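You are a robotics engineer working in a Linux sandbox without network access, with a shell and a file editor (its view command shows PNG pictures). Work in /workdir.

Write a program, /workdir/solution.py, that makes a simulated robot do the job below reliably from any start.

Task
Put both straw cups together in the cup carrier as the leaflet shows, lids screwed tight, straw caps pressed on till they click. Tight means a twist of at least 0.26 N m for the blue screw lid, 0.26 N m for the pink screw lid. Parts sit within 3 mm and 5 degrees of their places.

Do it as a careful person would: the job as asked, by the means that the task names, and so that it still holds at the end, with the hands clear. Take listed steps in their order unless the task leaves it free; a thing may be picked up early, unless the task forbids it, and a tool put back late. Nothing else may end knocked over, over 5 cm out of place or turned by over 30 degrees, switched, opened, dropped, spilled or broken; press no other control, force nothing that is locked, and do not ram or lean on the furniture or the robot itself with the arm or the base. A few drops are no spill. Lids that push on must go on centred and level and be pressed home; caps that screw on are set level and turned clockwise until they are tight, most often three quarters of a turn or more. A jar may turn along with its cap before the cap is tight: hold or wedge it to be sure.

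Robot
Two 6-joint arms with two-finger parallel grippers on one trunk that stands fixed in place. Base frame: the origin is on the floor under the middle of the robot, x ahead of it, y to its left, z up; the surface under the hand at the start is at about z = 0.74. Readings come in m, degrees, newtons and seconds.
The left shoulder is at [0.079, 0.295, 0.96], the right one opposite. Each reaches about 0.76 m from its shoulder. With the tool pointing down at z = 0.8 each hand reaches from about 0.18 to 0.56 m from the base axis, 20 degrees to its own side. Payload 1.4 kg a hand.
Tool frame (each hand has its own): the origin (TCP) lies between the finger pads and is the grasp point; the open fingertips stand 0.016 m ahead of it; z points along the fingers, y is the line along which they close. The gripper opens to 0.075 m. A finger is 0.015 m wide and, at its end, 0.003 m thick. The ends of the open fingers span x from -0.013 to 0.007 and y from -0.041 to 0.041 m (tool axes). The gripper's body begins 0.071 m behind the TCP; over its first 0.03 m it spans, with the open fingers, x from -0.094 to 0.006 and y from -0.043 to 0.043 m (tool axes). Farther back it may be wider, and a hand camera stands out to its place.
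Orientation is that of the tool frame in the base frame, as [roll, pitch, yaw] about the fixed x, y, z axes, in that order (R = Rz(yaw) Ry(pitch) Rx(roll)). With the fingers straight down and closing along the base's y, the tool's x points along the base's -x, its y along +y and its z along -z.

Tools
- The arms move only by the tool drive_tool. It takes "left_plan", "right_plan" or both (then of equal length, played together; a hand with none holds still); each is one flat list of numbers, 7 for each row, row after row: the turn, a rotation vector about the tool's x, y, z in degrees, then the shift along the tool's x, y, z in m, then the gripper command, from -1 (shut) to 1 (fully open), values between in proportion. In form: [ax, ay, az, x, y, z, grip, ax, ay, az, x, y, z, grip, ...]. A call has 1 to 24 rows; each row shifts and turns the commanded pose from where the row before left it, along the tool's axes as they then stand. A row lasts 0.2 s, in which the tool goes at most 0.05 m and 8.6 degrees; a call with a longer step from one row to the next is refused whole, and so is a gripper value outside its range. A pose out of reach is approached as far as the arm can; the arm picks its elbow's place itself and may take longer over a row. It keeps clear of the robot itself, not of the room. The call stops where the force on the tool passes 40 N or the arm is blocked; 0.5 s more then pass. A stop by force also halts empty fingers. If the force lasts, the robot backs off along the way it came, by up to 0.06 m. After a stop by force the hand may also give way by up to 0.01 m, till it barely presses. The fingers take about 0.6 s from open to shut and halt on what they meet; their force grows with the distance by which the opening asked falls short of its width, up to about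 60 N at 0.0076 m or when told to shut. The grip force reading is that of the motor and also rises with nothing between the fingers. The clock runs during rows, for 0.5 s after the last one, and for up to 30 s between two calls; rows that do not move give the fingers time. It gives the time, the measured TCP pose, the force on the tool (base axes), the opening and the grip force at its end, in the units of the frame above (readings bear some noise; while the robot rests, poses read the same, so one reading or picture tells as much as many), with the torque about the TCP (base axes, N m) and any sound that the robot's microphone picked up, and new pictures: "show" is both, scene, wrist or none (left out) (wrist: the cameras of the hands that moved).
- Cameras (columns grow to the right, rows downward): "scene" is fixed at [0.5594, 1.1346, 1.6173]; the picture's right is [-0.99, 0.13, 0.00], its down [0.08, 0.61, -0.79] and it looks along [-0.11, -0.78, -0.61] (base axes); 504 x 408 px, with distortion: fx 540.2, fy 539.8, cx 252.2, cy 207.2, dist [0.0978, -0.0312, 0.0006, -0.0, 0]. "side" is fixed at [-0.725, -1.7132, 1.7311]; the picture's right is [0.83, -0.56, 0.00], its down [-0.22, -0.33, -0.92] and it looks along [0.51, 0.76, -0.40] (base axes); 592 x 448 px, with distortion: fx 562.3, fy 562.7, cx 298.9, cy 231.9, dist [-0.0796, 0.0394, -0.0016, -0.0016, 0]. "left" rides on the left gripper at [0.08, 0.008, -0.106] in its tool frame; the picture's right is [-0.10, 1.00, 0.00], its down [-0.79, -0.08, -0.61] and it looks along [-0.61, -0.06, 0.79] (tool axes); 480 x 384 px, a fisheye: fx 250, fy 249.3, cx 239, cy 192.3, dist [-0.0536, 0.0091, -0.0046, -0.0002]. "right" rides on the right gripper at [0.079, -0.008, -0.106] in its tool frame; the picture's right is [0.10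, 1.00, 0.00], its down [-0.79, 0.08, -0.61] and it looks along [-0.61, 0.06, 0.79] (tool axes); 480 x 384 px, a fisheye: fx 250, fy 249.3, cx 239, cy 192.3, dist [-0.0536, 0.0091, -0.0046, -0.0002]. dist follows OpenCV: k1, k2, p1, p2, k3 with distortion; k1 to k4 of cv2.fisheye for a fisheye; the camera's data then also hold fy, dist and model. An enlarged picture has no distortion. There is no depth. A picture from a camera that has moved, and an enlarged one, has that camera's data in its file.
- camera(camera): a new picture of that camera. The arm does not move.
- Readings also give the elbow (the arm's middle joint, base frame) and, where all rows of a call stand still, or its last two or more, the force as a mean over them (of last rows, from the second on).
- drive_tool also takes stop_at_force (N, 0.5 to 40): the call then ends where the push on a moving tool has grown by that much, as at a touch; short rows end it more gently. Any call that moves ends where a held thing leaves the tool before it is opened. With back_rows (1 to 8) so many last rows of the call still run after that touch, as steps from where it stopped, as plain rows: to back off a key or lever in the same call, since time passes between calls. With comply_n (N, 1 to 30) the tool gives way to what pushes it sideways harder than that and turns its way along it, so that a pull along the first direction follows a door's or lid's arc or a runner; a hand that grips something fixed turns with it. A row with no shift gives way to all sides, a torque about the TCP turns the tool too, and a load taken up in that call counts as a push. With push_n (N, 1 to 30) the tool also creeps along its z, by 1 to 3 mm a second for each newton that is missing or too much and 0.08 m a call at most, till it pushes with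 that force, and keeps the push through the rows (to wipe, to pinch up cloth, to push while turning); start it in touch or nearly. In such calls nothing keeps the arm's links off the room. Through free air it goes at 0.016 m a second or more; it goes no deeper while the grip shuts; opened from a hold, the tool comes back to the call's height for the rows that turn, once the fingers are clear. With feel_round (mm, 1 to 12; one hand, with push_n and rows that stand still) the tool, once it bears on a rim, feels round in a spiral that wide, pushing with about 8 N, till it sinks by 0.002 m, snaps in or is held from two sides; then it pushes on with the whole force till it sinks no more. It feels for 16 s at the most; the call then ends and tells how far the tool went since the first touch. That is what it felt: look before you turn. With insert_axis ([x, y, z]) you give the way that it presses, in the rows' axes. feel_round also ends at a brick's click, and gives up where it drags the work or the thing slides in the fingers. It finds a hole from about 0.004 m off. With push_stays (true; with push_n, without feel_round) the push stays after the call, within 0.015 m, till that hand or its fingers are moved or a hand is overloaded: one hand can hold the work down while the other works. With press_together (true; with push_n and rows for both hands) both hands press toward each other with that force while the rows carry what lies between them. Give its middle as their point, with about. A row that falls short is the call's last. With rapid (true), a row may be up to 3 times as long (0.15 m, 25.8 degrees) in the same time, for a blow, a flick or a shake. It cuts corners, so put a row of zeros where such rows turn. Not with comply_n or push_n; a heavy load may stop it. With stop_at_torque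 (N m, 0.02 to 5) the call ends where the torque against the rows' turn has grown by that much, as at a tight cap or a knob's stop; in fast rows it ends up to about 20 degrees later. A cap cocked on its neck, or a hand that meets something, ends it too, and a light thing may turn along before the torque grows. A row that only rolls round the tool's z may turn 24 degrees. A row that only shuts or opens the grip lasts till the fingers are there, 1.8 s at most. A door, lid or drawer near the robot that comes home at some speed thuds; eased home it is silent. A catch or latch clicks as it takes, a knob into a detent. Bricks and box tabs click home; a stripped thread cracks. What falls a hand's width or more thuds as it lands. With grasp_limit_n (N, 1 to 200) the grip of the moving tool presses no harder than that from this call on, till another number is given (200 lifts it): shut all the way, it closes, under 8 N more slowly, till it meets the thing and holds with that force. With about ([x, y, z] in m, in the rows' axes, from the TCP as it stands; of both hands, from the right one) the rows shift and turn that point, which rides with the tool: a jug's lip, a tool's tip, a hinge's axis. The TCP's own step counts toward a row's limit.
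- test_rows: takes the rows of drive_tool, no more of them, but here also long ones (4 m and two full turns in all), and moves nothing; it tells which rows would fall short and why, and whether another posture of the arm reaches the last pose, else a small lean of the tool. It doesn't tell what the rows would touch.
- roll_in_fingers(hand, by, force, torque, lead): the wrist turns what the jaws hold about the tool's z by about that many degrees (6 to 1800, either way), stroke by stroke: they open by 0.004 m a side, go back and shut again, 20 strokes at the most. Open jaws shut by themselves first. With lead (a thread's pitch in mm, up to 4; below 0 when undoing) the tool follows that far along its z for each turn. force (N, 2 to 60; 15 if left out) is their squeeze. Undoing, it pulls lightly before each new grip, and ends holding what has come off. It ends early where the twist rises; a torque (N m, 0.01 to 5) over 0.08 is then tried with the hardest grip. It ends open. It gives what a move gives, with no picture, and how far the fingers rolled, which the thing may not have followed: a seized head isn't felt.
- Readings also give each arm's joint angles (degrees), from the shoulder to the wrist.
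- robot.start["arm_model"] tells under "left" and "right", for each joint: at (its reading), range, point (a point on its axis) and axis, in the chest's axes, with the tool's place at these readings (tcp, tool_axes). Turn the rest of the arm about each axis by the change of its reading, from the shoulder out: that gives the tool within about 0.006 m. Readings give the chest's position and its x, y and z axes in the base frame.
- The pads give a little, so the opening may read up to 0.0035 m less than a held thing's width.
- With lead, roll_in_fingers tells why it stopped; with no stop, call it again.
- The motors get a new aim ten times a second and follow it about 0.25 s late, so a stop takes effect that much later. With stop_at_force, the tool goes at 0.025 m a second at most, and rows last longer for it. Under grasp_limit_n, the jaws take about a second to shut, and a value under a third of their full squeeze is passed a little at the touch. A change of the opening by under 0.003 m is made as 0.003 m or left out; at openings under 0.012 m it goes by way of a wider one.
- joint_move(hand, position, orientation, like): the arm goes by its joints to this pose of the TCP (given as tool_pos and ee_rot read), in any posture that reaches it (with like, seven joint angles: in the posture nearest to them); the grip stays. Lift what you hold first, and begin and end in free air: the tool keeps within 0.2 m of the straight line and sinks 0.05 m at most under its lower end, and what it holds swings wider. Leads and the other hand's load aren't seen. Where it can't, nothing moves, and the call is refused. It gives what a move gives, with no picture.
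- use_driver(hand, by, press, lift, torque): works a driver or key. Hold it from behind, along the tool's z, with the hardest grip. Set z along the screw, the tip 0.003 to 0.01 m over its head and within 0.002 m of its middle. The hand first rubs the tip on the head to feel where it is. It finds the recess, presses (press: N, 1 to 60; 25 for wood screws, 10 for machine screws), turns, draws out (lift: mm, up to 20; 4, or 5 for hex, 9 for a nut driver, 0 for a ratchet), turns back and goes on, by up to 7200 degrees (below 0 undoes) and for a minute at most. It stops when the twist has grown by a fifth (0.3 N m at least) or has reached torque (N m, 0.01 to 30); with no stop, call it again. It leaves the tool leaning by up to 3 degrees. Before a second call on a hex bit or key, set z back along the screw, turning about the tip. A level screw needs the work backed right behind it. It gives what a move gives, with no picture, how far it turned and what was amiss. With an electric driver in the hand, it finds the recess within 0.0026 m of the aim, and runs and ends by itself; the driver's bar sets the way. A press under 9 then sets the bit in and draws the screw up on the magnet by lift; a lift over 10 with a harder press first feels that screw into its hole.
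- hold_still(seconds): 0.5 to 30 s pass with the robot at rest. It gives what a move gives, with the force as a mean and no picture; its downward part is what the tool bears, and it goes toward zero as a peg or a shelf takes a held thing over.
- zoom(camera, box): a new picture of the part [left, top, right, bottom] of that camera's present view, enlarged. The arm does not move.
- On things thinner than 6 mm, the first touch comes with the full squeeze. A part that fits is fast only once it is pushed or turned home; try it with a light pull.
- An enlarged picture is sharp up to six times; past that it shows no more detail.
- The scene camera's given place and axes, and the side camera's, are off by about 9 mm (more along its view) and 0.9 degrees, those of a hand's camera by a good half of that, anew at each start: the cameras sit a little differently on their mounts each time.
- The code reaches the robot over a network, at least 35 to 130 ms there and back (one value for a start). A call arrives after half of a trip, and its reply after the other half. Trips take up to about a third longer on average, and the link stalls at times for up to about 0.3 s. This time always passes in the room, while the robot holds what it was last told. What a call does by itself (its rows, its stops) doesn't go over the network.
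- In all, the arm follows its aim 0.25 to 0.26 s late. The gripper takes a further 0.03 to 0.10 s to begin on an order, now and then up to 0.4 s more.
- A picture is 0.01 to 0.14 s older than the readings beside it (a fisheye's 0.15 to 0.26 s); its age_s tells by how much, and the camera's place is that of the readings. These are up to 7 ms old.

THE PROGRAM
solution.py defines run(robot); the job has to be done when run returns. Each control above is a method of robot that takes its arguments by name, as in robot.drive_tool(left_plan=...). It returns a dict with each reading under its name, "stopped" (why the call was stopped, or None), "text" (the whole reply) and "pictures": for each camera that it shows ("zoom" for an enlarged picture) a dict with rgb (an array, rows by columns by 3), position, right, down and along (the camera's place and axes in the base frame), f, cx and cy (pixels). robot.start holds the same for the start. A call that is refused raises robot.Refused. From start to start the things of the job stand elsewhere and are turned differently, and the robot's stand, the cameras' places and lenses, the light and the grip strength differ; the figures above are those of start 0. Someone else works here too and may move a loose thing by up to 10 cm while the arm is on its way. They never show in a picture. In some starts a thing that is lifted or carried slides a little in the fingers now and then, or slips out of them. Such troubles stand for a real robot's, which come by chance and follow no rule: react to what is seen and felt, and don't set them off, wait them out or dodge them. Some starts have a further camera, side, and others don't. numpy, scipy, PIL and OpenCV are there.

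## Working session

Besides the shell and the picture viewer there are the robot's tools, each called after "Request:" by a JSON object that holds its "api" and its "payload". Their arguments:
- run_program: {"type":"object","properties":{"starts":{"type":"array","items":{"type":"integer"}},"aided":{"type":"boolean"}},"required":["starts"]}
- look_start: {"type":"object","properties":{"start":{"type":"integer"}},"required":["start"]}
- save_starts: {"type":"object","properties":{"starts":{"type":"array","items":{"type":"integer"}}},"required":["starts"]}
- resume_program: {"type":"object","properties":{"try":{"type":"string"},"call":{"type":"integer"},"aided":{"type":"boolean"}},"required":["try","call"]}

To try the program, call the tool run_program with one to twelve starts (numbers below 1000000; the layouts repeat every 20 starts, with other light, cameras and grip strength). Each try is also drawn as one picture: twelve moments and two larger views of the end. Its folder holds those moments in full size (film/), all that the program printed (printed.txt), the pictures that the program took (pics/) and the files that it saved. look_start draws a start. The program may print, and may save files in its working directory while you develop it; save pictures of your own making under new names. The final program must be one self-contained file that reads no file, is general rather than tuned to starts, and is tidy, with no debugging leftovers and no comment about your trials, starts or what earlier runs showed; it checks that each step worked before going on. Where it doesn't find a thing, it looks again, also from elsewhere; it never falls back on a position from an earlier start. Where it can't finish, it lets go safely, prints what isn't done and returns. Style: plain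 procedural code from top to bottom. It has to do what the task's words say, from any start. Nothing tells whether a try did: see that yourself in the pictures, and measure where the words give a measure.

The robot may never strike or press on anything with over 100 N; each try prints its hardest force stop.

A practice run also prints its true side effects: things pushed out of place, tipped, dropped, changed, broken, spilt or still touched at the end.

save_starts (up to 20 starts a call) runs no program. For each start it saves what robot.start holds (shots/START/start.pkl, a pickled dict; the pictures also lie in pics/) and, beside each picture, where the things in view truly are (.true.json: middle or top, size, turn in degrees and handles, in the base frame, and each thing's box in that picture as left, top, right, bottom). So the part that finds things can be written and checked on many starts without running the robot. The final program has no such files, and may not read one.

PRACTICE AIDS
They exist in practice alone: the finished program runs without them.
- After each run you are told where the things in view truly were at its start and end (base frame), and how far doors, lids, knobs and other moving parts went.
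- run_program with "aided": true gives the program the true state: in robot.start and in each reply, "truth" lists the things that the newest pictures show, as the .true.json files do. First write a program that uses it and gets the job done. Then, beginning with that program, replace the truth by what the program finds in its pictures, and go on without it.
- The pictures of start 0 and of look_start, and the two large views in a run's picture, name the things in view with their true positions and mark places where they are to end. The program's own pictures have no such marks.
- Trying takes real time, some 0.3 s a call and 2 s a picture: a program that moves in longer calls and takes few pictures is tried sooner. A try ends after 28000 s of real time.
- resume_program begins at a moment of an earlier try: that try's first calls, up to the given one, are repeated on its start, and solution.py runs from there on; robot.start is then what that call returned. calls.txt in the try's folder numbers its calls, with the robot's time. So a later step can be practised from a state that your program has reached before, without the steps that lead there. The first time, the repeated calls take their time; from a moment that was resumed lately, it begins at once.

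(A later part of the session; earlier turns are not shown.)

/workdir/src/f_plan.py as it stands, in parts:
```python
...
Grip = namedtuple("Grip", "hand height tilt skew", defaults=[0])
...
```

```bash
cd /workdir; cat dev/log.sh; X="look|nudge|truth|cand|STATE|wring|turned" W=200 dev/log.sh 023_start63 | head -230
```

```text
#!/bin/bash
# log.sh run [from] [to]: condensed log
grep -v "cand\|TEXT stops so far: [0-9]*\(, the hardest at [0-9]* N\)\?$" runs/$1/printed.txt | cut -c1-${W:-170} | grep -v "${X:-  look \|in hand [bp]\|nudge\|truth}" | sed 's/ in hand .*//; s/Grip(hand=//; s/height=//; s/, skew=0//'
[15 14s] STATE surveyed
[15 14s] plan blue bumper 0.2 'left', 0.025, tilt=20) -60 None
[19 41s]   look l innov [ 0.3  0.4  0.1  0.2  3.5 -2. ] stand:84/0.9 bbumper:294/0.8 blid:49/0.9 pbumper:146/0.8 pcup:35/1.0 pbasket:18/0.1 plid:134/0.9 bstraw:12/0.8 pstraw:82/0.9 
[21 43s]   look l innov [ 0.1  0.  -0.  -0.1  0.4 -0. ] stand:62/0.8 bbumper:145/0.9 blid:33/1.0 pbumper:109/0.8 plid:109/0.8 pstraw:34/1.0 
[26 47s]   
[26 47s]   look l innov [-0.  -0.2  0.1  0.3  0.  -1.2] stand:75/0.9 bbumper:216/0.8 blid:42/0.9 pbumper:146/0.8 pcup:18/1.0 plid:67/0.9 pstraw:71/0.9 
[29 51s]   
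[29 51s]    missing {'blue basket': (array([93]), 0.18)}
[29 51s]   look l innov [ 0.1 -0.1 -0.2 -1.2 -0.2 -0.7] carrier:301/0.9 stand:61/0.9 bbumper:167/0.8 bcup:102/0.9 pbumper:108/0.8 pbasket:104/0.4 pcap:36/0.7 
[29 51s] align blue bumper [-4.63  2.07 14.73] 1.0
        truth cup carrier [0.537, 0.113] z0.74 yaw 81 t0 | blue bumper [0.527, 0.061] z0.77 yaw 66 t0
[31 54s]    nudge [-0.5   0.61  4.09] [ 0.    0.    0.   -0.16  0.    0.3 ]
[34 55s]    missing {'blue basket': (array([87]), 0.1)}
[34 55s]   look l innov [-0.1 -0.1  0.1 -0.   0.8 -0.1] carrier:287/0.9 stand:62/0.9 bbumper:216/0.7 bcup:101/0.9 pbumper:93/0.8 pbasket:104/0.3 pcap:36/0.8 LOST ['blue basket']
[34 55s] align blue bumper [0.09 0.72 3.23] 0.2
        truth cup carrier [0.537, 0.113] z0.74 yaw 81 t0 | blue bumper [0.528, 0.062] z0.758 yaw 67 t2
[38 58s]   look l innov [-0.   0.   0.   0.   0.5 -0.1] carrier:273/1.0 stand:66/0.8 bbumper:156/0.7 bcup:105/0.9 pbumper:89/0.7 pbasket:105/0.4 pcap:37/0.7 LOST ['blue basket']
[38 58s] entering blue bumper [-0.94  1.35 -7.91] [-0.1  0.2  0.1]
        truth cup carrier [0.537, 0.113] z0.74 yaw 81 t0 | blue bumper [0.526, 0.063] z0.747 yaw 67 t2
[39 59s] down blue bumper [ 1.35 -1.17  0.32] [-2.4  1.3 -0.9]
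[43 62s]   look l innov [ 0.1  0.1  0.1 -0.1  0.7 -0.7] carrier:342/0.9 stand:96/0.8 bcup:117/0.9 pbumper:106/0.7 pbasket:64/0.3 pcap:36/0.9 bbumper:224/0.7 LOST ['blue basket']
[43 62s] STATE blue bumper False
        truth blue bumper [0.528, 0.061] z0.745 yaw 66 t0
[47 71s]   look r innov [-0.1 -0.   0.1 -0.3 -2.1 -1. ] carrier:368/1.0 stand:109/0.9 bcup:88/0.9 blid:55/0.7 bcap:38/0.9 pbumper:58/0.8 bbumper:145/0.7 bstraw:79/1.0 pstraw:54/0.9 LOST ['blue basket'
[50 74s]   look r innov [-0.1  0.2  0.  -1.6 -1.1 -0.6] carrier:435/0.9 stand:66/1.0 bcup:17/0.9 bcap:38/1.0 bbumper:164/0.7 bstraw:80/0.9 pstraw:13/1.0 LOST ['blue basket']
[50 74s] settled? blue bumper [ 1.32 -0.54 -1.21] 0.6 0.6
[50 74s] STATE blue bumper True
        truth blue bumper [0.528, 0.061] z0.745 yaw 66 t0
[50 74s] plan pink bumper 0.4 'left', 0.025, tilt=25) -45 None
[54 85s]   look l innov [ 0.   0.1  0.   0.5  0.3 -0.1] carrier:40/0.9 stand:80/0.9 pbumper:294/0.7 pcup:39/0.9 pbasket:76/0.4 plid:106/1.0 pcap:42/0.8 bstraw:83/1.0 
[57 88s]    missing {'pink basket': (array([34]), 0.03)}
[57 88s]   look l innov [ 0.  -0.  -0.1 -1.1 -1.8 -0.2] carrier:27/0.9 stand:55/0.9 pbumper:145/0.7 pcup:51/0.9 plid:100/0.8 pcap:42/0.8 bstraw:79/0.9 
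[62 93s]   
[62 93s]   look l innov [ 0.1  0.1 -0.1 -1.  -0.6 -0.7] carrier:45/0.9 stand:78/0.9 pbumper:223/0.7 pcup:77/0.7 pbasket:20/0.1 plid:106/0.9 pcap:42/0.9 bstraw:83/0.9 
[65 96s]   
[65 96s]   look l innov [-0.1  0.  -0.  -0.2 -0.6  1.5] carrier:270/0.9 stand:84/0.9 bcup:32/0.7 bbasket:12/0.8 bcap:18/1.0 pbumper:177/0.7 pcap:24/0.6 bbumper:110/0.8 bstraw:81/0.8 pstraw:83/0.9 
[65 96s] align pink bumper [-5.21  2.76 16.23] 0.8
        truth cup carrier [0.537, 0.113] z0.74 yaw 82 t0 | pink bumper [0.543, 0.166] z0.772 yaw -132 t0
[67 99s]    nudge [ 0.55 -0.43  3.3 ] [ 0.    0.    0.14  0.    0.   -0.24]
[70 100s]   look l innov [-0.  -0.   0.1  0.4  1.6 -0.1] carrier:256/1.0 stand:82/0.9 bcup:32/0.7 bcap:11/1.0 pbumper:223/0.7 pcap:18/0.7 bbumper:110/0.8 bstraw:81/0.8 pstraw:66/0.8 
[70 100s] align pink bumper [0.69 1.66 1.  ] 0.3
        truth cup carrier [0.537, 0.113] z0.74 yaw 82 t0 | pink bumper [0.544, 0.166] z0.757 yaw -132 t1
[70 100s]    nudge [0.69 1.66 1.  ] [ 0.    0.    0.    0.   -0.51  0.  ]
[71 102s]    nudge [-0.5  -0.55  0.11] [ 0.    0.   -0.07  0.    0.   -0.61]
[72 103s]    nudge [ 1.7  -0.89  2.64] [ 0.    0.    0.    0.44  0.   -0.37]
[75 104s]   look l innov [-0.   0.   0.   0.2  0.3 -0.1] carrier:259/0.9 stand:82/0.9 bcup:32/0.8 bbasket:15/0.8 pbumper:222/0.7 pbasket:14/0.0 pcap:30/0.7 bbumper:110/0.9 bstraw:81/0.8 pstraw:81/0.9 
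[75 104s] align pink bumper [-0.37 -0.39  1.87] 0.3
        truth cup carrier [0.537, 0.113] z0.74 yaw 82 t0 | pink bumper [0.543, 0.164] z0.757 yaw -133 t1
[79 106s]   look l innov [-0.  -0.1 -0.1 -0.2  0.1 -0.1] carrier:215/1.0 stand:82/0.9 bcup:31/0.8 bbasket:19/0.9 pbumper:167/0.6 pbasket:13/0.0 pcap:30/0.7 bbumper:110/0.8 bstraw:81/0.9 pstraw:73/0.8 
[79 106s] entering pink bumper [-2.48  0.27 -4.66] [-3.2  0.3  0.9]
        truth cup carrier [0.537, 0.113] z0.74 yaw 82 t0 | pink bumper [0.541, 0.165] z0.75 yaw -133 t2
[80 108s] down pink bumper [0.19 1.87 0.61] [ 2.8 -0.7  1.4]
[84 111s]   look l innov [-0.   0.1  0.  -0.1  0.5 -0.6] carrier:278/0.9 stand:86/0.9 bcup:63/0.8 bbasket:15/0.8 bcap:23/1.0 pcap:21/0.7 bbumper:110/0.8 bstraw:83/0.8 pbumper:224/0.8 pstraw:83/0.9 
[84 111s] STATE pink bumper False
        truth pink bumper [0.543, 0.166] z0.745 yaw -130 t0
[84 111s] settled? pink bumper [ 1.34  0.98 -1.49] 0.6 0.6
[84 111s] STATE pink bumper True
        truth pink bumper [0.543, 0.166] z0.745 yaw -130 t0
[84 111s] plan blue cup 2.9 'left', 0.066, tilt=50) -15 None
[87 115s]   look l innov [ 0.2  0.5 -0.2 -0.5 -2.6 -1.1] bcup:427/0.8 
[90 118s]   look l innov [ 0.   0.2  0.  -1.1  0.7  0.4] bcup:188/0.8 
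[96 124s]   
[96 124s]   look l innov [0. 0. 0. 0. 0. 0.] bcup:216/0.9 
[99 127s]   
[99 127s]   look l innov [-0.  -0.1  0.5 -0.7  3.5 -1. ] carrier:162/0.9 stand:97/0.8 bcup:176/0.8 bbasket:32/0.8 pcup:114/0.6 pbasket:104/0.3 plid:85/0.8 pcap:37/0.7 bbumper:132/0.7 bstraw:11/1.0 pbu
[99 127s] align blue cup [-4.44  4.63 17.41] 0.5
        truth cup carrier [0.537, 0.113] z0.74 yaw 82 t0 | blue bumper [0.528, 0.061] z0.745 yaw 66 t0 | blue cup [0.528, 0.065] z0.794 yaw -117 t2
[101 130s]    nudge [1.04 0.26 6.33] [0.   0.   0.13 0.   0.   0.4 ]
[102 131s]    nudge [1.05 0.64 5.42] [0.   0.   0.07 0.   0.   0.62]
[103 132s]    nudge [-0.87  0.36  3.29] [ 0.    0.    0.   -0.25  0.    0.  ]
[106 133s]   look l innov [ 0.1 -0.  -0.1 -0.3 -0.5 -0.4] carrier:169/0.9 stand:97/0.8 bcup:192/0.8 bbasket:42/0.8 pcup:114/0.7 pbasket:104/0.4 plid:90/0.7 pcap:37/0.8 bbumper:118/0.7 bstraw:10/0.8 pb
[106 133s] align blue cup [-0.8   0.32  2.62] 0.2
        truth cup carrier [0.537, 0.113] z0.74 yaw 82 t0 | blue bumper [0.528, 0.061] z0.745 yaw 66 t0 | blue cup [0.527, 0.062] z0.779 yaw -117 t3
[110 136s]    missing {'pink basket': (array([104]), 0.29)}
[110 136s]   look l innov [0.  0.  0.1 0.1 0.5 0.4] carrier:168/0.9 stand:100/0.8 bcup:205/0.8 bbasket:46/0.7 pcup:115/0.7 plid:90/0.7 pcap:37/0.7 bbumper:116/0.5 pbumper:54/0.9 pstraw:20/0.8 
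[110 136s] entering blue cup [-0.09 -0.8  -3.25] [-0.4  0.9  2.1]
        truth cup carrier [0.537, 0.113] z0.74 yaw 82 t0 | blue bumper [0.527, 0.061] z0.745 yaw 66 t0 | blue cup [0.527, 0.062] z0.773 yaw -117 t3
[113 138s]   look l innov [-0.   0.1 -0.2 -1.1 -2.   0.1] carrier:168/0.9 stand:98/0.8 bcup:229/0.8 bbasket:53/0.7 pcup:115/0.8 pbasket:105/0.4 plid:65/0.9 pcap:39/0.8 bbumper:118/0.7 pbumper:56/0.8 p
[113 138s] entering blue cup [  1.02  -2.11 -12.68] [-0.1  0.   0.5]
        truth cup carrier [0.537, 0.113] z0.74 yaw 82 t0 | blue bumper [0.527, 0.061] z0.745 yaw 66 t0 | blue cup [0.527, 0.059] z0.764 yaw -118 t2
[114 139s] down blue cup [ 1.92 -1.14  2.52] [ 0.  -0.8  1.6]
[118 142s]   look l innov [ 0.1  0.2 -0.1 -0.9 -0.7 -0.6] carrier:123/0.9 stand:116/0.9 bbasket:20/0.8 pcup:114/0.7 pbasket:124/0.4 plid:83/0.7 pcap:58/0.9 bbumper:118/0.6 bstraw:61/0.8 pbumper:21/0.9
[118 142s] STATE blue cup False
        truth blue cup [0.527, 0.061] z0.749 yaw -118 t0
[118 142s] settled? blue cup [ 0.77 -0.31 -1.29] 0.3 0.3
[118 142s] STATE blue cup True
        truth blue cup [0.527, 0.061] z0.749 yaw -118 t0
[118 142s] plan pink cup 6.1 'right', 0.066, tilt=55) -30 None
[122 151s]   look r innov [ 0.4  0.1  0.2 -2.6 -1.3  2.3] pcup:403/0.8 pbasket:146/0.8 pcap:14/0.7 
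[124 153s]   look r innov [-0.2  0.   0.1 -0.6  1.1  0.4] pcup:215/0.8 pbasket:90/0.7 pcap:15/0.8 
[129 158s]   
[129 158s]   look r innov [-0.1  0.   0.1 -0.2  0.7 -0.5] pcup:223/0.8 pbasket:113/0.7 
[132 164s]   
[132 164s]   look r innov [-0.5  0.3  0.3 -1.4  1.2 -1.7] carrier:103/0.8 pcup:211/0.8 pbumper:106/0.5 bcup:69/0.2 
[132 164s] align pink cup [-8.62 -3.5   8.8 ] 1.7
        truth cup carrier [0.537, 0.113] z0.74 yaw 82 t0 | pink bumper [0.543, 0.166] z0.745 yaw -130 t0 | pink cup [0.536, 0.164] z0.786 yaw 128 t2
[136 166s]    missing {'blue cap': (array([34]), 0.29)}
[136 166s]   look r innov [-0.1  0.  -0.2 -1.1  1.8 -0.4] carrier:104/0.9 pcup:222/0.8 pbumper:120/0.6 bcup:65/0.5 
[136 166s] align pink cup [-1.05  1.12  4.37] 0.2
        truth cup carrier [0.537, 0.113] z0.74 yaw 82 t0 | pink bumper [0.543, 0.166] z0.745 yaw -130 t0 | pink cup [0.542, 0.167] z0.782 yaw 128 t1
[136 166s]    nudge [-1.05  1.12  4.37] [0.   0.   0.14 0.   0.   0.85]
[139 168s]    missing {'blue cap': (array([30]), 0.27)}
[139 168s]   look r innov [-0.1 -0.1 -0.1 -0.5  0.7 -0.1] carrier:116/0.9 pcup:225/0.8 pbumper:118/0.6 bcup:59/0.8 
[139 168s] align pink cup [-0.52  0.82  2.09] 0.5
        truth cup carrier [0.537, 0.113] z0.74 yaw 82 t0 | pink bumper [0.543, 0.166] z0.745 yaw -130 t0 | pink cup [0.542, 0.166] z0.78 yaw 128 t1
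[142 169s]    missing {'blue cap': (array([30]), 0.2)}
[142 169s]   look r innov [-0.1 -0.1 -0.  -0.2  0.1  0.1] carrier:136/0.8 pcup:229/0.9 pbumper:120/0.5 bcup:49/0.9 
[142 169s] entering pink cup [ 0.15  1.2  -4.96] [-5.3 -6.1  0.5]
        truth cup carrier [0.537, 0.113] z0.74 yaw 82 t0 | pink bumper [0.542, 0.166] z0.745 yaw -131 t1 | pink cup [0.542, 0.166] z0.773 yaw 128 t1
[145 171s]    missing {'blue cap': (array([30]), 0.17)}
[145 171s]   look r innov [-0.1  0.1  0.1 -0.1  0.7 -1.2] carrier:98/0.8 pcup:247/0.9 pbumper:100/0.7 bcup:36/0.5 
[145 171s] entering pink cup [  0.96   0.9  -13.86] [ 4.8  4.8 -0.6]
        truth cup carrier [0.537, 0.113] z0.74 yaw 82 t0 | pink bumper [0.541, 0.164] z0.745 yaw -131 t0 | pink cup [0.542, 0.164] z0.765 yaw 128 t0
[146 173s] down pink cup [2.2  0.64 3.87] [0.3 0.2 1.6]
[147 174s] down pink cup [1.25 0.56 1.54] [-4.3 -4.   0.7]
[151 177s]    missing {'blue cap': (array([26]), 0.12)}
[151 177s]   look r innov [-0.2  0.   0.  -0.1  0.1 -0.7] carrier:60/0.8 pbumper:106/0.6 bcup:73/0.5 pcup:378/0.8 
[151 177s] STATE pink cup False
        truth pink cup [0.543, 0.164] z0.749 yaw 128 t0
[151 177s] settled? pink cup [ 0.42  0.67 -1.07] 0.9 0.9
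[151 177s] STATE pink cup True
        truth pink cup [0.543, 0.164] z0.749 yaw 128 t0
[151 177s] plan blue basket 0.7 'left', 0.075, tilt=30) -30 None
[155 188s]    missing {'pink basket': (array([31]), 0.03)}
[155 188s]   look l innov [ 0.  -0.1  0.2 -0.4  0.3  1.1] carrier:183/0.9 stand:114/0.8 bbasket:265/0.8 blid:87/0.9 plid:106/0.8 pcap:42/1.0 bbumper:115/0.6 bstraw:85/0.9 pbumper:61/0.6 pstraw:22/1.0 
[157 190s]   look l innov [-0.1 -0.2 -0.2  0.4  0.4 -0.1] carrier:100/1.0 stand:36/0.9 bbasket:122/0.7 blid:82/1.0 pbasket:17/0.0 plid:115/0.8 pcap:14/1.0 bstraw:61/0.9 pbumper:59/0.6 bcup:45/0.8 pcup
[162 195s]   
[162 195s]    missing {'pink basket': (array([74]), 0.26)}
[162 195s]   look l innov [ 0.1  0.1  0.2 -0.6  0.3 -0.3] carrier:150/0.9 stand:31/0.8 bbasket:86/0.9 blid:87/1.0 plid:106/0.8 pcap:42/0.9 bbumper:30/0.4 bstraw:82/0.9 pbumper:60/0.5 bcup:53/0.8 pcup:
[165 198s]   
[165 198s]   look l innov [-0.1  0.2 -0.1 -1.9 -1.6  0.2] carrier:112/0.9 stand:121/0.8 bbasket:80/0.9 pbasket:132/0.4 plid:25/0.8 pcap:36/0.9 bbumper:106/0.5 bstraw:96/0.9 pbumper:19/0.7 pstraw:81/0.
[165 198s] align blue basket [-5.28  0.02 20.51] 0.7
        truth blue bumper [0.527, 0.061] z0.745 yaw 65 t0 | blue cup [0.527, 0.061] z0.749 yaw -118 t0 | fruit basket [0.525, 0.06] z0.863 yaw 52 t1 | fruit basket [0.587, -0.459] z0.74 yaw 176 t0
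[167 201s]    nudge [ 0.93 -0.08  1.62] [0.   0.   0.   0.   0.   0.27]
[168 202s]    nudge [1.27 0.19 1.87] [0.   0.   0.   0.2  0.   0.49]
[169 203s]    nudge [-0.66  1.25  1.92] [ 0.    0.   -0.28  0.   -0.2   0.  ]
[172 204s]   look l innov [ 0.1  0.1 -0.1 -0.1  0.5 -0.2] carrier:125/0.9 stand:118/0.8 bbasket:73/0.9 pbasket:132/0.4 plid:23/0.7 pcap:35/0.8 bbumper:102/0.6 bstraw:99/0.8 pbumper:22/0.6 pstraw:81/0.
[172 204s] align blue basket [-1.09  0.01  4.36] 0.6
        truth blue bumper [0.527, 0.061] z0.745 yaw 65 t0 | blue cup [0.527, 0.061] z0.749 yaw -118 t0 | fruit basket [0.527, 0.061] z0.847 yaw 51 t1 | fruit basket [0.587, -0.459] z0.74 yaw 176 t0
[172 204s]    nudge [-1.09  0.01  4.36] [ 0.    0.   -0.23  0.    0.   -0.31]
[175 205s]   look l innov [-0.   0.   0.1 -0.2  0.   0. ] carrier:125/0.9 stand:120/0.9 bbasket:74/0.8 pbasket:132/0.3 plid:23/0.7 pcap:35/0.9 bbumper:101/0.5 bstraw:99/0.8 pbumper:21/0.5 pstraw:81/0.
[175 205s] align blue basket [-0.33  0.22  5.19] 0.4
        truth blue bumper [0.527, 0.061] z0.745 yaw 65 t0 | blue cup [0.527, 0.061] z0.749 yaw -118 t0 | fruit basket [0.528, 0.061] z0.848 yaw 51 t0 | fruit basket [0.587, -0.459] z0.74 yaw 176 t0
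[179 208s]   look l innov [-0.1 -0.   0.1  0.   0.3  0.4] carrier:124/0.9 stand:119/0.8 bbasket:44/0.9 pbasket:132/0.4 plid:27/1.0 pcap:35/0.9 bbumper:97/0.5 bstraw:101/0.9 pbumper:25/0.7 pstraw:80/0.
[179 208s] entering blue basket [-0.9   0.41 -6.65] [-2.8  1.3 -0.7]
        truth blue bumper [0.527, 0.061] z0.745 yaw 65 t0 | blue cup [0.527, 0.061] z0.749 yaw -118 t0 | fruit basket [0.527, 0.062] z0.836 yaw 51 t1 | fruit basket [0.587, -0.459] z0.74 yaw 176 t0
[182 210s]   look l innov [-0.  -0.1  0.1 -0.1  2.  -0.3] carrier:128/0.9 stand:119/0.8 bbasket:56/0.8 pbasket:132/0.4 plid:17/0.7 pcap:36/0.8 bbumper:94/0.6 bstraw:89/0.8 pbumper:29/0.7 pstraw:83/0.9
[182 210s] entering blue basket [ -0.48   0.95 -21.03] [ 5.7 -1.4  0.7]
        truth blue bumper [0.527, 0.061] z0.745 yaw 65 t0 | blue cup [0.527, 0.062] z0.749 yaw -117 t1 | fruit basket [0.528, 0.063] z0.822 yaw 52 t0 | fruit basket [0.587, -0.459] z0.74 yaw 176 t0
[183 212s] down blue basket [ 6.39 -2.97  6.63] [ 2.1 -0.6  5.8]
[187 215s]   look l innov [-0.   0.1  0.1 -0.3  0.2 -0.4] carrier:100/0.9 stand:119/0.8 pbasket:106/0.4 pcap:36/0.8 bbumper:79/0.6 bstraw:82/0.9 pbumper:22/0.7 pstraw:82/0.9 bcup:191/0.7 pcup:87/0.9 b
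[187 215s] STATE blue basket False
        truth fruit basket [0.527, 0.062] z0.773 yaw 50 t0 | fruit basket [0.587, -0.459] z0.74 yaw 176 t0
[187 215s] settled? blue basket [ 0.8  -0.38 -0.41] 0.1 0.1
[187 215s] STATE blue basket True
        truth fruit basket [0.527, 0.062] z0.773 yaw 50 t0 | fruit basket [0.587, -0.459] z0.74 yaw 176 t0
[187 215s] plan pink basket 4.3 'right', 0.075, tilt=60) -15 None
[191 224s]   look r innov [ 0.3  0.1 -0.2 -1.9 -0.7 -0.1] pbasket:199/0.5 
[194 227s]   look r innov [-0.2 -0.1 -0.  -1.2 -0.6  3.9] pbasket:96/0.4 
[199 232s]   
[199 232s]   look r innov [0. 0. 0. 0. 0. 0.] pbasket:41/0.4 
[202 238s]   
[202 238s]   look r innov [-0.1 -0.  -0.5  0.3  0.4  1. ] bcap:56/1.0 pbasket:41/0.4 pcup:152/0.8 
[202 238s] align pink basket [-1.81 -0.38 17.69] 1.5
        truth pink bumper [0.543, 0.164] z0.745 yaw -131 t0 | pink cup [0.543, 0.164] z0.749 yaw 128 t0 | fruit basket [0.527, 0.062] z0.773 yaw 50 t0 | fruit basket [0.54, 0.163] z0.862 yaw -124 t2
[203 240s]    nudge [ 0.65 -0.6   2.66] [ 0.    0.    0.    0.    0.   -0.44]
[204 241s]    nudge [ 0.02 -0.65  1.95] [ 0.    0.    0.   -0.12  0.   -0.25]
[207 242s]   look r innov [-0.1 -0.  -0.2  0.5  0.2 -0.6] bcap:58/1.0 pbasket:40/0.4 pcup:157/0.7 
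[207 242s] align pink basket [ 0.68 -0.6   1.43] 0.4
        truth pink bumper [0.543, 0.164] z0.745 yaw -131 t0 | pink cup [0.543, 0.164] z0.749 yaw 128 t0 | fruit basket [0.527, 0.062] z0.773 yaw 50 t0 | fruit basket [0.54, 0.161] z0.846 yaw -124 t3
[211 244s]   look r innov [ 0.1 -0.1 -0.   0.4 -0.1  0.9] bcap:60/1.0 pbasket:38/0.4 pcup:173/0.6 
[211 244s] entering pink basket [ 0.26 -0.16 -1.81] [ 0.  -0.2  2.1]
        truth pink bumper [0.543, 0.164] z0.745 yaw -131 t0 | pink cup [0.543, 0.164] z0.749 yaw 128 t0 | fruit basket [0.527, 0.062] z0.773 yaw 50 t0 | fruit basket [0.539, 0.161] z0.842 yaw -124 t2
[214 246s]   look r innov [ 0.  -0.  -0.1  0.4  0.1  0.4] bcap:73/0.9 pbasket:22/0.2 pcup:216/0.7 bbasket:21/1.0 
[216 246s]   
[216 246s]   look r innov [ 0.   0.  -0.   0.1  0.  -0.1] bcap:80/0.9 pbasket:37/0.5 pcup:217/0.7 bbasket:22/1.0 
[216 246s] entering pink basket [  1.04   1.45 -23.14] [-0.2  1.6  1.5]
        truth pink bumper [0.543, 0.164] z0.745 yaw -131 t0 | pink cup [0.543, 0.163] z0.749 yaw 128 t1 | fruit basket [0.527, 0.062] z0.773 yaw 50 t0 | fruit basket [0.54, 0.162] z0.831 yaw -124 t3
[217 249s] down pink basket [ 3.47 -0.56  2.42] [1.5 2.6 0.9]
[221 252s]   look r innov [-0.   0.2  0.3 -2.6  0.7 -0.3] bcap:84/0.9 pcup:214/0.7 bbasket:43/1.0 pbasket:102/0.9 
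[221 252s] STATE pink basket False
        truth fruit basket [0.527, 0.062] z0.773 yaw 50 t0 | fruit basket [0.542, 0.164] z0.773 yaw -125 t0
[221 252s] settled? pink basket [0.79 0.19 0.57] 0.4 0.4
[221 252s] STATE pink basket True
        truth fruit basket [0.527, 0.062] z0.773 yaw 50 t0 | fruit basket [0.542, 0.164] z0.773 yaw -125 t0
[221 252s] plan blue lid 3.1 'left', 0.012, tilt=25) -45 None
[225 263s]   look l innov [ 0.  -0.1 -0.   0.2 -1.  -1. ] carrier:113/1.0 stand:40/1.0 blid:226/0.9 plid:16/0.9 pcap:42/0.7 bbumper:60/0.7 pbumper:18/0.6 bcup:41/0.7 bbasket:16/1.0 
[228 266s]   look l innov [-0.1 -0.1  0.2  0.4 -0.3  0.3] carrier:87/1.0 stand:17/1.0 blid:105/0.9 pcap:42/0.7 bbumper:26/1.0 bcup:64/0.9 
[233 271s]   
[233 271s]   look l innov [ 0.2  0.2 -0.3 -1.5 -0.7  0.2] carrier:115/1.0 stand:28/1.0 blid:178/0.9 pcap:42/0.7 bbumper:60/0.7 pbumper:11/0.5 bcup:50/0.8 bbasket:15/1.0 
[236 274s]   
[236 274s]   look l innov [ 0.  -0.  -0.1 -0.1 -0.1 -0.1] carrier:148/0.9 stand:109/0.7 blid:164/0.9 plid:22/0.9 pcap:36/0.8 bbumper:90/0.6 bstraw:42/1.0 pbumper:55/0.6 pstraw:30/1.0 bcup:205/0.8 pcup
[236 274s] align blue lid [-3.13  1.03 12.44] 0.4
        truth blue bumper [0.527, 0.061] z0.745 yaw 64 t0 | blue cup [0.527, 0.062] z0.749 yaw -119 t0 | blue screw lid [0.526, 0.062] z0.864 yaw -77 t0
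[237 276s]    nudge [-0.65  0.17  4.7 ] [ 0.    0.    0.   -0.15  0.   -0.12]
[238 277s]    nudge [-0.8   0.13  3.77] [ 0.    0.    0.   -0.18  0.   -0.23]
[241 278s]   look l innov [-0.  -0.1 -0.  -0.6 -0.4  0.6] carrier:141/0.9 stand:102/0.8 blid:164/0.9 plid:21/0.8 pcap:36/0.9 bbumper:84/0.6 bstraw:37/0.9 pbumper:55/0.7 pstraw:26/0.9 bcup:194/0.8 pcup
[241 278s] align blue lid [ 0.01 -0.4   4.06] 0.1
        truth blue bumper [0.527, 0.061] z0.745 yaw 64 t0 | blue cup [0.527, 0.062] z0.749 yaw -119 t0 | blue screw lid [0.527, 0.061] z0.856 yaw -77 t0
[245 281s]   look l innov [-0.  -0.1  0.  -0.1  0.3  0.1] carrier:155/0.9 stand:91/0.8 blid:162/0.9 plid:23/1.0 pcap:36/0.8 bbumper:74/0.6 bstraw:18/0.9 pbumper:57/0.6 pstraw:17/0.9 bcup:156/0.8 pcup:
[245 281s] entering blue lid [-1.36  0.28 -8.88] [-4.9  3.  -0.7]
        truth blue bumper [0.527, 0.061] z0.745 yaw 64 t0 | blue cup [0.527, 0.062] z0.749 yaw -119 t0 | blue screw lid [0.525, 0.062] z0.843 yaw -78 t1
[246 282s] down blue lid [0.01 0.03 5.57] [ 5.9 -2.2  1.8]
[250 286s]   look l innov [ 0.1  0.  -0.  -0.3 -0.2 -0.2] carrier:146/0.9 stand:118/0.7 plid:22/0.8 pcap:36/0.9 bbumper:104/0.5 bstraw:36/0.9 pbumper:34/0.6 pstraw:28/1.0 bcup:157/0.8 pcup:40/0.6 blid
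[250 286s] STATE blue lid False
        truth blue screw lid [0.527, 0.062] z0.836 yaw -77 t0
[250 286s] settled? blue lid [ 0.36 -0.45  5.16] 0.3 0.3
[250 286s] screw 'left', 0.012, tilt=40) 400 270
[253 290s]   look l innov [ 0.2  0.1  0.2  0.4  0.3 -0.7] carrier:197/0.9 stand:30/0.7 bcap:42/0.9 bbumper:94/0.6 bstraw:81/1.0 pbumper:96/0.6 bcup:171/0.8 pcup:165/0.9 blid:207/0.9 pbasket:101/0.9 
[255 292s]   look l innov [ 0.  -0.1 -0.1  0.1  0.3 -0.1] carrier:162/0.9 stand:41/0.7 bcap:42/0.9 bbumper:58/0.6 bstraw:83/0.9 pbumper:59/0.4 bcup:26/0.3 pcup:48/0.8 blid:66/0.9 pbasket:20/0.9 
[261 303s]    turned [-3.7 -0.2 12.8] [-0.03  0.    0.03]
[262 305s] stroke 130 [0.53 0.06 0.83]
        truth blue screw lid [0.527, 0.062] z0.836 yaw -77 t0 | blue cup [0.527, 0.062] z0.749 yaw -118 t0 | pink screw lid [0.359, -0.232] z0.74 yaw 168 t0 | pink cup [0.542, 0.165] z0.749 yaw 131 t0
[265 311s]   look l innov [ 0.1 -0.2 -0.  -0.5  0.2 -0.6] carrier:153/1.0 stand:42/0.7 bcap:42/0.9 bbumper:58/0.6 bstraw:82/1.0 pbumper:60/0.4 bcup:26/0.5 pcup:48/0.8 blid:66/0.8 pbasket:19/0.9 
[268 319s]    turned [-4.4 -0.2 11.7] [-0.07 -0.03  0.04]
[269 321s] stroke 260 [0.53 0.06 0.83]
        truth blue screw lid [0.527, 0.06] z0.834 yaw 154 t0 | blue cup [0.527, 0.06] z0.749 yaw -123 t0 | pink screw lid [0.359, -0.232] z0.74 yaw 168 t0 | pink cup [0.542, 0.165] z0.749 yaw 131 t0
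[272 327s]   look l innov [-0.1 -0.  -0.  -0.4 -0.1 -0.2] carrier:157/1.0 stand:42/0.6 bcap:42/0.9 bbumper:58/0.7 bstraw:82/1.0 pbumper:60/0.5 bcup:29/0.4 pcup:48/0.7 blid:67/0.9 pbasket:16/0.9 
[274 334s]    turned [-5.1  0.6 13.2] [-0.07 -0.14  0.05]
[275 335s] stroke 390 [0.53 0.06 0.83]
        truth blue screw lid [0.528, 0.06] z0.833 yaw 25 t0 | blue cup [0.528, 0.06] z0.749 yaw -127 t0 | pink screw lid [0.359, -0.232] z0.74 yaw 168 t0 | pink cup [0.542, 0.165] z0.749 yaw 131 t0
[278 341s]   look l innov [-0.1 -0.1 -0.   0.2  0.3  0.1] carrier:157/0.9 stand:43/0.6 bcap:42/0.9 bbumper:59/0.6 bstraw:83/0.9 pbumper:59/0.4 bcup:26/0.5 pcup:50/0.8 blid:65/0.9 pbasket:17/1.0 
[281 349s]    turned [-5.6  1.4 13.8] [-0.02 -0.26  0.15]
[282 350s] stroke 520 [0.53 0.06 0.83]
        truth blue screw lid [0.528, 0.06] z0.832 yaw -104 t0 | blue cup [0.528, 0.06] z0.749 yaw -132 t0 | pink screw lid [0.359, -0.232] z0.74 yaw 168 t0 | pink cup [0.542, 0.165] z0.749 yaw 131 t0
[285 357s]   look l innov [-0.1 -0.   0.   0.3  0.8  0.3] carrier:165/1.0 stand:41/0.7 bcap:42/0.9 bbumper:59/0.6 bstraw:82/1.0 pbumper:59/0.4 bcup:30/0.4 pcup:50/0.7 blid:67/0.8 pbasket:17/0.9 
[288 363s]    turned [ 1.  -0.8 13.4] [-0.15 -0.2   0.2 ]
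[289 364s] stroke 580 [0.53 0.06 0.83]
        truth blue screw lid [0.529, 0.063] z0.831 yaw 128 t0 | blue cup [0.529, 0.063] z0.749 yaw -179 t0 | pink screw lid [0.359, -0.232] z0.74 yaw 168 t0 | pink cup [0.542, 0.164] z0.749 yaw 131 t0
[293 368s]   look l innov [ 0.1  0.  -0.3 -1.8 -2.5 -0.7] carrier:111/1.0 stand:142/0.9 pcap:37/1.0 bbumper:88/0.6 bstraw:123/0.8 pbumper:54/0.7 pstraw:83/0.8 bcup:169/0.8 pcup:46/0.7 blid:207/0.9 pba
```

View /workdir/runs/023_start63/film.png

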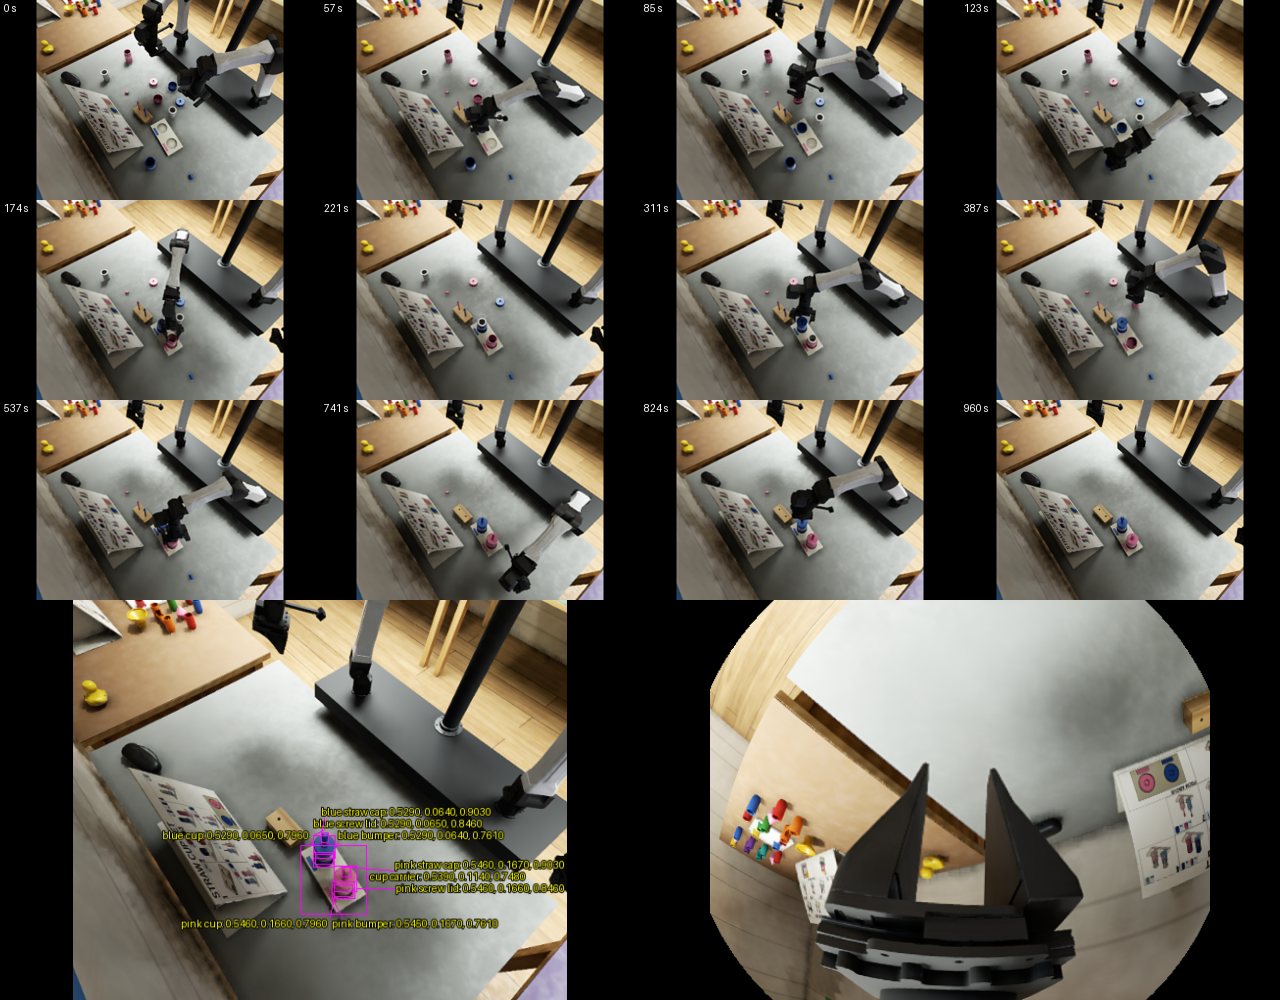

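```bash
cd /workdir; cat > dev/log.sh <<'P'
#!/bin/bash
# log.sh run [from call] [to call]: condensed log
awk -v a=${2:-0} -v b=${3:-99999} '/^\[[0-9]+ /{n=substr($1,2)+0} n>=a && n<=b' runs/$1/printed.txt | grep -Ev "TEXT stops so far: [0-9]*(, the hardest at [0-9]* N)?$" | grep -Ev "${X:-cand|  look |in hand [bp]|nudge|truth|STATE|turned|missing|stand by}" | sed 's/ in hand \[.*//; s/Grip(hand=//g; s/height=//g; s/, skew=0//g' | cut -c1-${W:-130}
P
dev/log.sh 023_start63 293 | grep -Ev "stroke [0-9]{3}|entering|down" | head -90
```

```text
[293 368s] settled? blue lid [ 0.04 -0.12  0.57] 0.0 0.0
[293 368s] tightening None
[293 368s] plan pink cup 20.0 'left', 0.066, tilt=20) -30 None
[310 392s] settled? blue lid [0.   0.24 0.82] 0.0 0.0
[310 392s] tightening (0.01400056110536326, 0.01618297540674167, 'left', -0.031, tilt=-45), 80, 'right', 0.012, tilt=55), 80)
[327 417s]    wring 3.0 [5.6 1.6 0.6] [-0.2  -0.07  0.31] [-6.3  0.5 -0.4] [-0.01  0.08 -0.19] 0.057 0.0506 [-0.16 -0.12  0.18] [-
[328 418s]    wring 5.5 [ 4.3  2.  -0.2] [-0.02 -0.15  0.5 ] [-4.1  0.3 -0.4] [-0.07  0.1  -0.4 ] 0.057 0.0506 [0.48 1.29 0.5 ] [-
[329 420s]    wring 8.0 [5.  0.5 0.4] [-0.05 -0.09  0.79] [ 1.9  0.1 -0.8] [ 0.04  0.13 -0.71] 0.057 0.0506 [0.61 1.58 0.79] [-1.4
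[330 421s] stroke 8.0 0.79
[337 433s] settled? blue lid [ 0.01 -0.02  0.81] 0.0 0.0
[337 433s] plan pink cup 10.3 'left', 0.066, tilt=20) -45 None
[353 455s] align pink cup [-4.12 -0.85 11.51] 0.4
[359 460s] align pink cup [0.51 0.99 1.84] 0.4
[363 462s] align pink cup [-0.11 -0.02  3.3 ] 0.6
[379 480s] settled? pink cup [-0.37  0.44 -0.19] 0.2 0.2
[379 480s] plan pink lid 4.2 'left', 0.012, tilt=40) -60 None
[396 505s] align pink lid [-3.82  4.33 14.11] 0.9
[401 509s] align pink lid [0.25 0.68 2.48] 0.2
[409 515s] settled? pink lid [ 1.29 -0.4   4.72] 0.3 0.3
[409 515s] screw 'left', 0.012, tilt=30) 420 270
[441 581s] settled? pink lid [-0.1  -0.05  0.83] 0.0 0.0
[441 581s] tightening (0.013138457278338208, 0.015366693417243303, 'left', -0.039, tilt=-52), 90, 'right', 0.012, tilt=55), 60)
[460 609s]    wring 3.0 [ 0.7 -0.3 -0.7] [-0.05 -0.05  0.3 ] [-4.8 -0.2  1. ] [ 0.04  0.05 -0.18] 0.0566 0.0506 [-0.09  0.4  -0.15
[461 610s]    wring 5.5 [5.  4.1 1.1] [-0.1  -0.09  0.55] [-4.3 -1.2  0.4] [-0.01  0.06 -0.44] 0.0566 0.0506 [ 0.28  1.43 -0.02] [
[462 612s] stroke 5.5 0.55
[469 624s] settled? pink lid [0.05 0.02 0.61] 0.0 0.0
[469 624s] plan blue straw 2.1 'left', 0.1262, tilt=45) -30 None
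[489 647s] align blue straw [-4.66 -0.04 13.4 ] 1.2
[494 649s] align blue straw [-0.65 -0.24  5.99] 0.2
[501 653s] align blue straw [ 0.11 -0.08  5.11] 0.3
[530 667s] settled? blue straw [-0.56  0.01 -0.29] 0.8 0.8
[530 667s] plan pink straw 3.3 'left', 0.1262, tilt=55) -45 None
[549 692s] align pink straw [-8.02  0.85 16.67] 2.0
[557 698s] align pink straw [-0.75  0.54  4.03] 0.8
[563 702s] align pink straw [ 0.37 -0.11  5.26] 0.7
[592 716s] settled? pink straw [ 0.19 -0.45 -0.06] 1.4 1.4
[596 725s] plan blue cap 11.5 'left', 0.015, tilt=110) 0 [0.36 0.04 0.75]
[620 757s] plan blue cap 3.6 'right', 0.015, tilt=55) 0 None
[640 786s] align blue cap [-3.98 -1.3   9.87] 1.6
[648 791s] align blue cap [-1.43  1.25  2.04] 0.5
[655 795s] align blue cap [0.33 0.16 2.15] 0.4
[668 803s] settled? blue cap [ 0.31 -0.03  0.76] 0.6 1.7
[668 803s] click 'left', 0.013, tilt=30) (0.5150595503001169, -30)
[684 828s] align blue cap [ 0.84 -1.37  0.82] 0.9
[692 833s] align blue cap [-0.94 -2.38  6.58] 0.6
[699 837s] align blue cap [-0.    0.62  5.23] 0.6
[706 841s] align blue cap [-0.27 -0.48  5.39] 0.7
[709 846s]    TEXT heard: snap
[709 846s]    press 12 [ 1.7 -0.6 12.1]
[716 850s] settled? blue cap [ 0.22 -0.02  0.01] 0.0 0.8
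[721 862s] plan pink cap 7.1 'right', 0.015, tilt=100) 0 None
[737 883s] align pink cap [-4.69 -2.26 13.87] 3.3
[746 889s] align pink cap [0.31 0.68 7.35] 0.9
[752 892s] align pink cap [-0.17  0.18  3.61] 1.2
[769 902s] settled? pink cap [-0.01  0.34  1.28] 0.4 2.2
[769 902s] click 'left', 0.013, tilt=25) (0.2359748561412564, -15)
[786 928s] align pink cap [ 0.13  0.84 -0.4 ] 2.5
[793 932s] align pink cap [0.39 1.44 7.62] 0.3
[800 936s] align pink cap [-1.53 -0.47  5.04] 0.5
[807 940s] align pink cap [ 0.16 -0.39  1.98] 0.1
[810 945s]    press 12 [-2.5  1.3  7.8]
[811 947s]    TEXT heard: snap
[811 947s]    press 20 [ 1.7 -0.4 17.2]
[818 951s] settled? pink cap [-0.05  0.04 -0.1 ] 0.0 0.7
Both cups are together.
[820 960s] real 4371
```

```bash
cd /workdir; dev/log.sh 023_start67 | grep -Ev "stroke [0-9]{3}|down|align|entering" | head -100
```

```text
[15 14s] plan blue bumper 0.6 'left', 0.025, tilt=-15) -60 None
[50 68s] settled? blue bumper [ 0.72  0.24 -2.43] 0.2 0.2
[50 68s] plan pink bumper 0.0 'right', 0.025, tilt=10) 0 None
[85 110s] settled? pink bumper [-0.39 -0.47 -1.44] 0.5 0.5
[85 110s] plan blue cup 0.0 'left', 0.066, tilt=10) -15 None
[114 140s] settled? blue cup [ 1.06 -0.46 -1.48] 0.4 0.4
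[114 140s] plan pink cup 0.2 'right', 0.066, tilt=20) 0 None
[146 175s] settled? pink cup [ 0.01 -0.21 -0.35] 0.4 0.4
[146 175s] plan blue basket 0.0 'left', 0.075, tilt=10) 0 None
[198 228s] settled? blue basket [ 0.71  0.12 -0.85] 0.2 0.2
[198 228s] plan pink basket 0.0 'right', 0.075, tilt=10) -30 None
[236 269s] settled? pink basket [ 0.13  0.42 -0.36] 0.1 0.1
[236 269s] plan blue lid 2.5 'left', 0.012, tilt=10) -30 None
[263 300s] settled? blue lid [ 0.87 -0.79  3.63] 0.7 0.7
[263 300s] screw 'right', 0.012, tilt=10) 510 290
[296 371s] settled? blue lid [0.1  0.11 0.45] 0.0 0.0
[296 371s] tightening (0.018767137415791762, 0.02, 'left', -0.031, tilt=-60), 60, 'right', 0.012, tilt=35), 60)
[312 398s]    wring 3.0 [ 2.   0.3 -0.9] [ 0.02 -0.16  0.38] [ 3.9  0.6 -0.7] [ 0.    0.12 -0.28] 0.0568 0.0508 [-0.3  -0.1   0.31
[313 399s]    wring 5.5 [3.  1.2 0.1] [-0.09 -0.08  0.61] [ 3.  -0.2 -2.1] [ 0.05  0.02 -0.54] 0.0568 0.0508 [0.83 1.4  0.4 ] [0.0
[314 400s] stroke 5.5 0.61
[321 412s] settled? blue lid [ 0.2  -0.03  0.46] 0.0 0.0
[321 412s] plan pink lid 2.6 'right', 0.012, tilt=-10) 0 None
[364 456s] settled? pink lid [0.72 2.2  5.94] 0.5 0.5
[364 456s] screw 'right', 0.012, tilt=10) 500 280
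[397 521s] settled? pink lid [ 0.09 -0.05  0.37] 0.0 0.0
[397 521s] tightening (0.018918955227728042, 0.02, 'right', -0.031, tilt=-60), 290, 'left', 0.012, tilt=35), 300)
[414 548s]    wring 3.0 [-0.3 -1.3 -0.4] [0.06 0.15 0.37] [-1.3  0.  -0.7] [-0.04 -0.1  -0.24] 0.0566 0.0507 [-0.29  0.51  0.1 ] [
[415 549s]    wring 5.5 [-1.  -0.4 -0.3] [-0.03  0.08  0.59] [ 1.  -0.5 -0.5] [-0.06 -0.09 -0.49] 0.0566 0.0507 [-0.77  1.23  0.19
[416 550s] stroke 5.5 0.59
[423 562s] settled? pink lid [-0.07 -0.04  0.61] 0.0 0.0
[423 562s] plan blue straw 0.7 'left', 0.1262, tilt=30) -15 None
[479 607s] settled? blue straw [0.49 0.38 0.  ] 0.2 0.2
[479 607s] plan pink straw 0.7 'right', 0.1262, tilt=30) 30 None
[535 658s] settled? pink straw [0.37 0.83 0.06] 0.3 0.3
[540 672s] plan blue cap 16.8 'left', 0.015, tilt=-55) -180 None
blue cap: it is not where it was
[550 688s] plan blue cap 17.0 'left', 0.015, tilt=-55) -180 None
blue cap: it is not where it was
[560 704s] plan blue cap 17.2 'left', 0.015, tilt=-55) -180 None
blue cap: it is not where it was
[570 721s] plan blue cap 17.2 'left', 0.015, tilt=-55) -180 None
blue cap: it is not where it was
[581 739s] plan blue cap 18.2 'left', 0.015, tilt=-45) -180 None
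blue cap: it is not where it was
[589 753s] plan blue cap 17.2 'left', 0.015, tilt=-55) -180 None
blue cap: it is not where it was
[600 770s] plan blue cap 17.6 'left', 0.015, tilt=-55) -180 None
blue cap: it is not where it was
[610 788s] plan blue cap 18.3 'left', 0.015, tilt=-55) -180 None
blue cap: it is not where it was
[621 806s] plan blue cap 18.0 'left', 0.015, tilt=-55) -180 None
blue cap: it is not where it was
[632 825s] plan blue cap 18.0 'left', 0.015, tilt=-55) -180 None
blue cap: it is not where it was
[637 836s] real 3339
Traceback (most recent call last):
  File "solution.py", line 2253, in run
    try: f(robot)
         ~^^^^^^^
  File "solution.py", line 2195, in run
    if BASE[name] in ["carrier", *done] and persist(robot, name, advance):
                                            ~~~~~~~^^^^^^^^^^^^^^^^^^^^^^
  File "solution.py", line 2166, in persist
    recover(robot, name)
    ~~~~~~~^^^^^^^^^^^^^
  File "solution.py", line 2265, in recover
    DEV['troubles']+=1; return _recover(robot,name)
                               ~~~~~~~~^^^^^^^^^^^^
  File "solution.py", line 2104, in recover
    set_gap(robot, hand, max(arms[hand]["gap"], opening(part["kind"])))
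    ~~~~~~~^^^^^^^^^^^^^^^^^^^^^^^^^^^^^^^^^^^^^^^^^^^^^^^^^^^^^^^^^^^^
  File "solution.py", line 937, in set_gap
    send(robot, {hand: []}, rows)
    ~~~~^^^^^^^^^^^^^^^^^^^^^^^^^
  File "solution.py", line 834, in send
    reply = robot.drive_tool(**{hand + "_plan": np.ravel(rows[i:i + 24]).tolist() for hand, rows in plans.items()},
  File "solution.py", line 2232, in call
    if DEV['t']>DEV['limit'] or DEV['troubles']>DEV['most']: raise RuntimeError('dev limit')
                                                             ^^^^^^^^^^^^^^^^^^^^^^^^^^^^^^^
RuntimeError: dev limit
```

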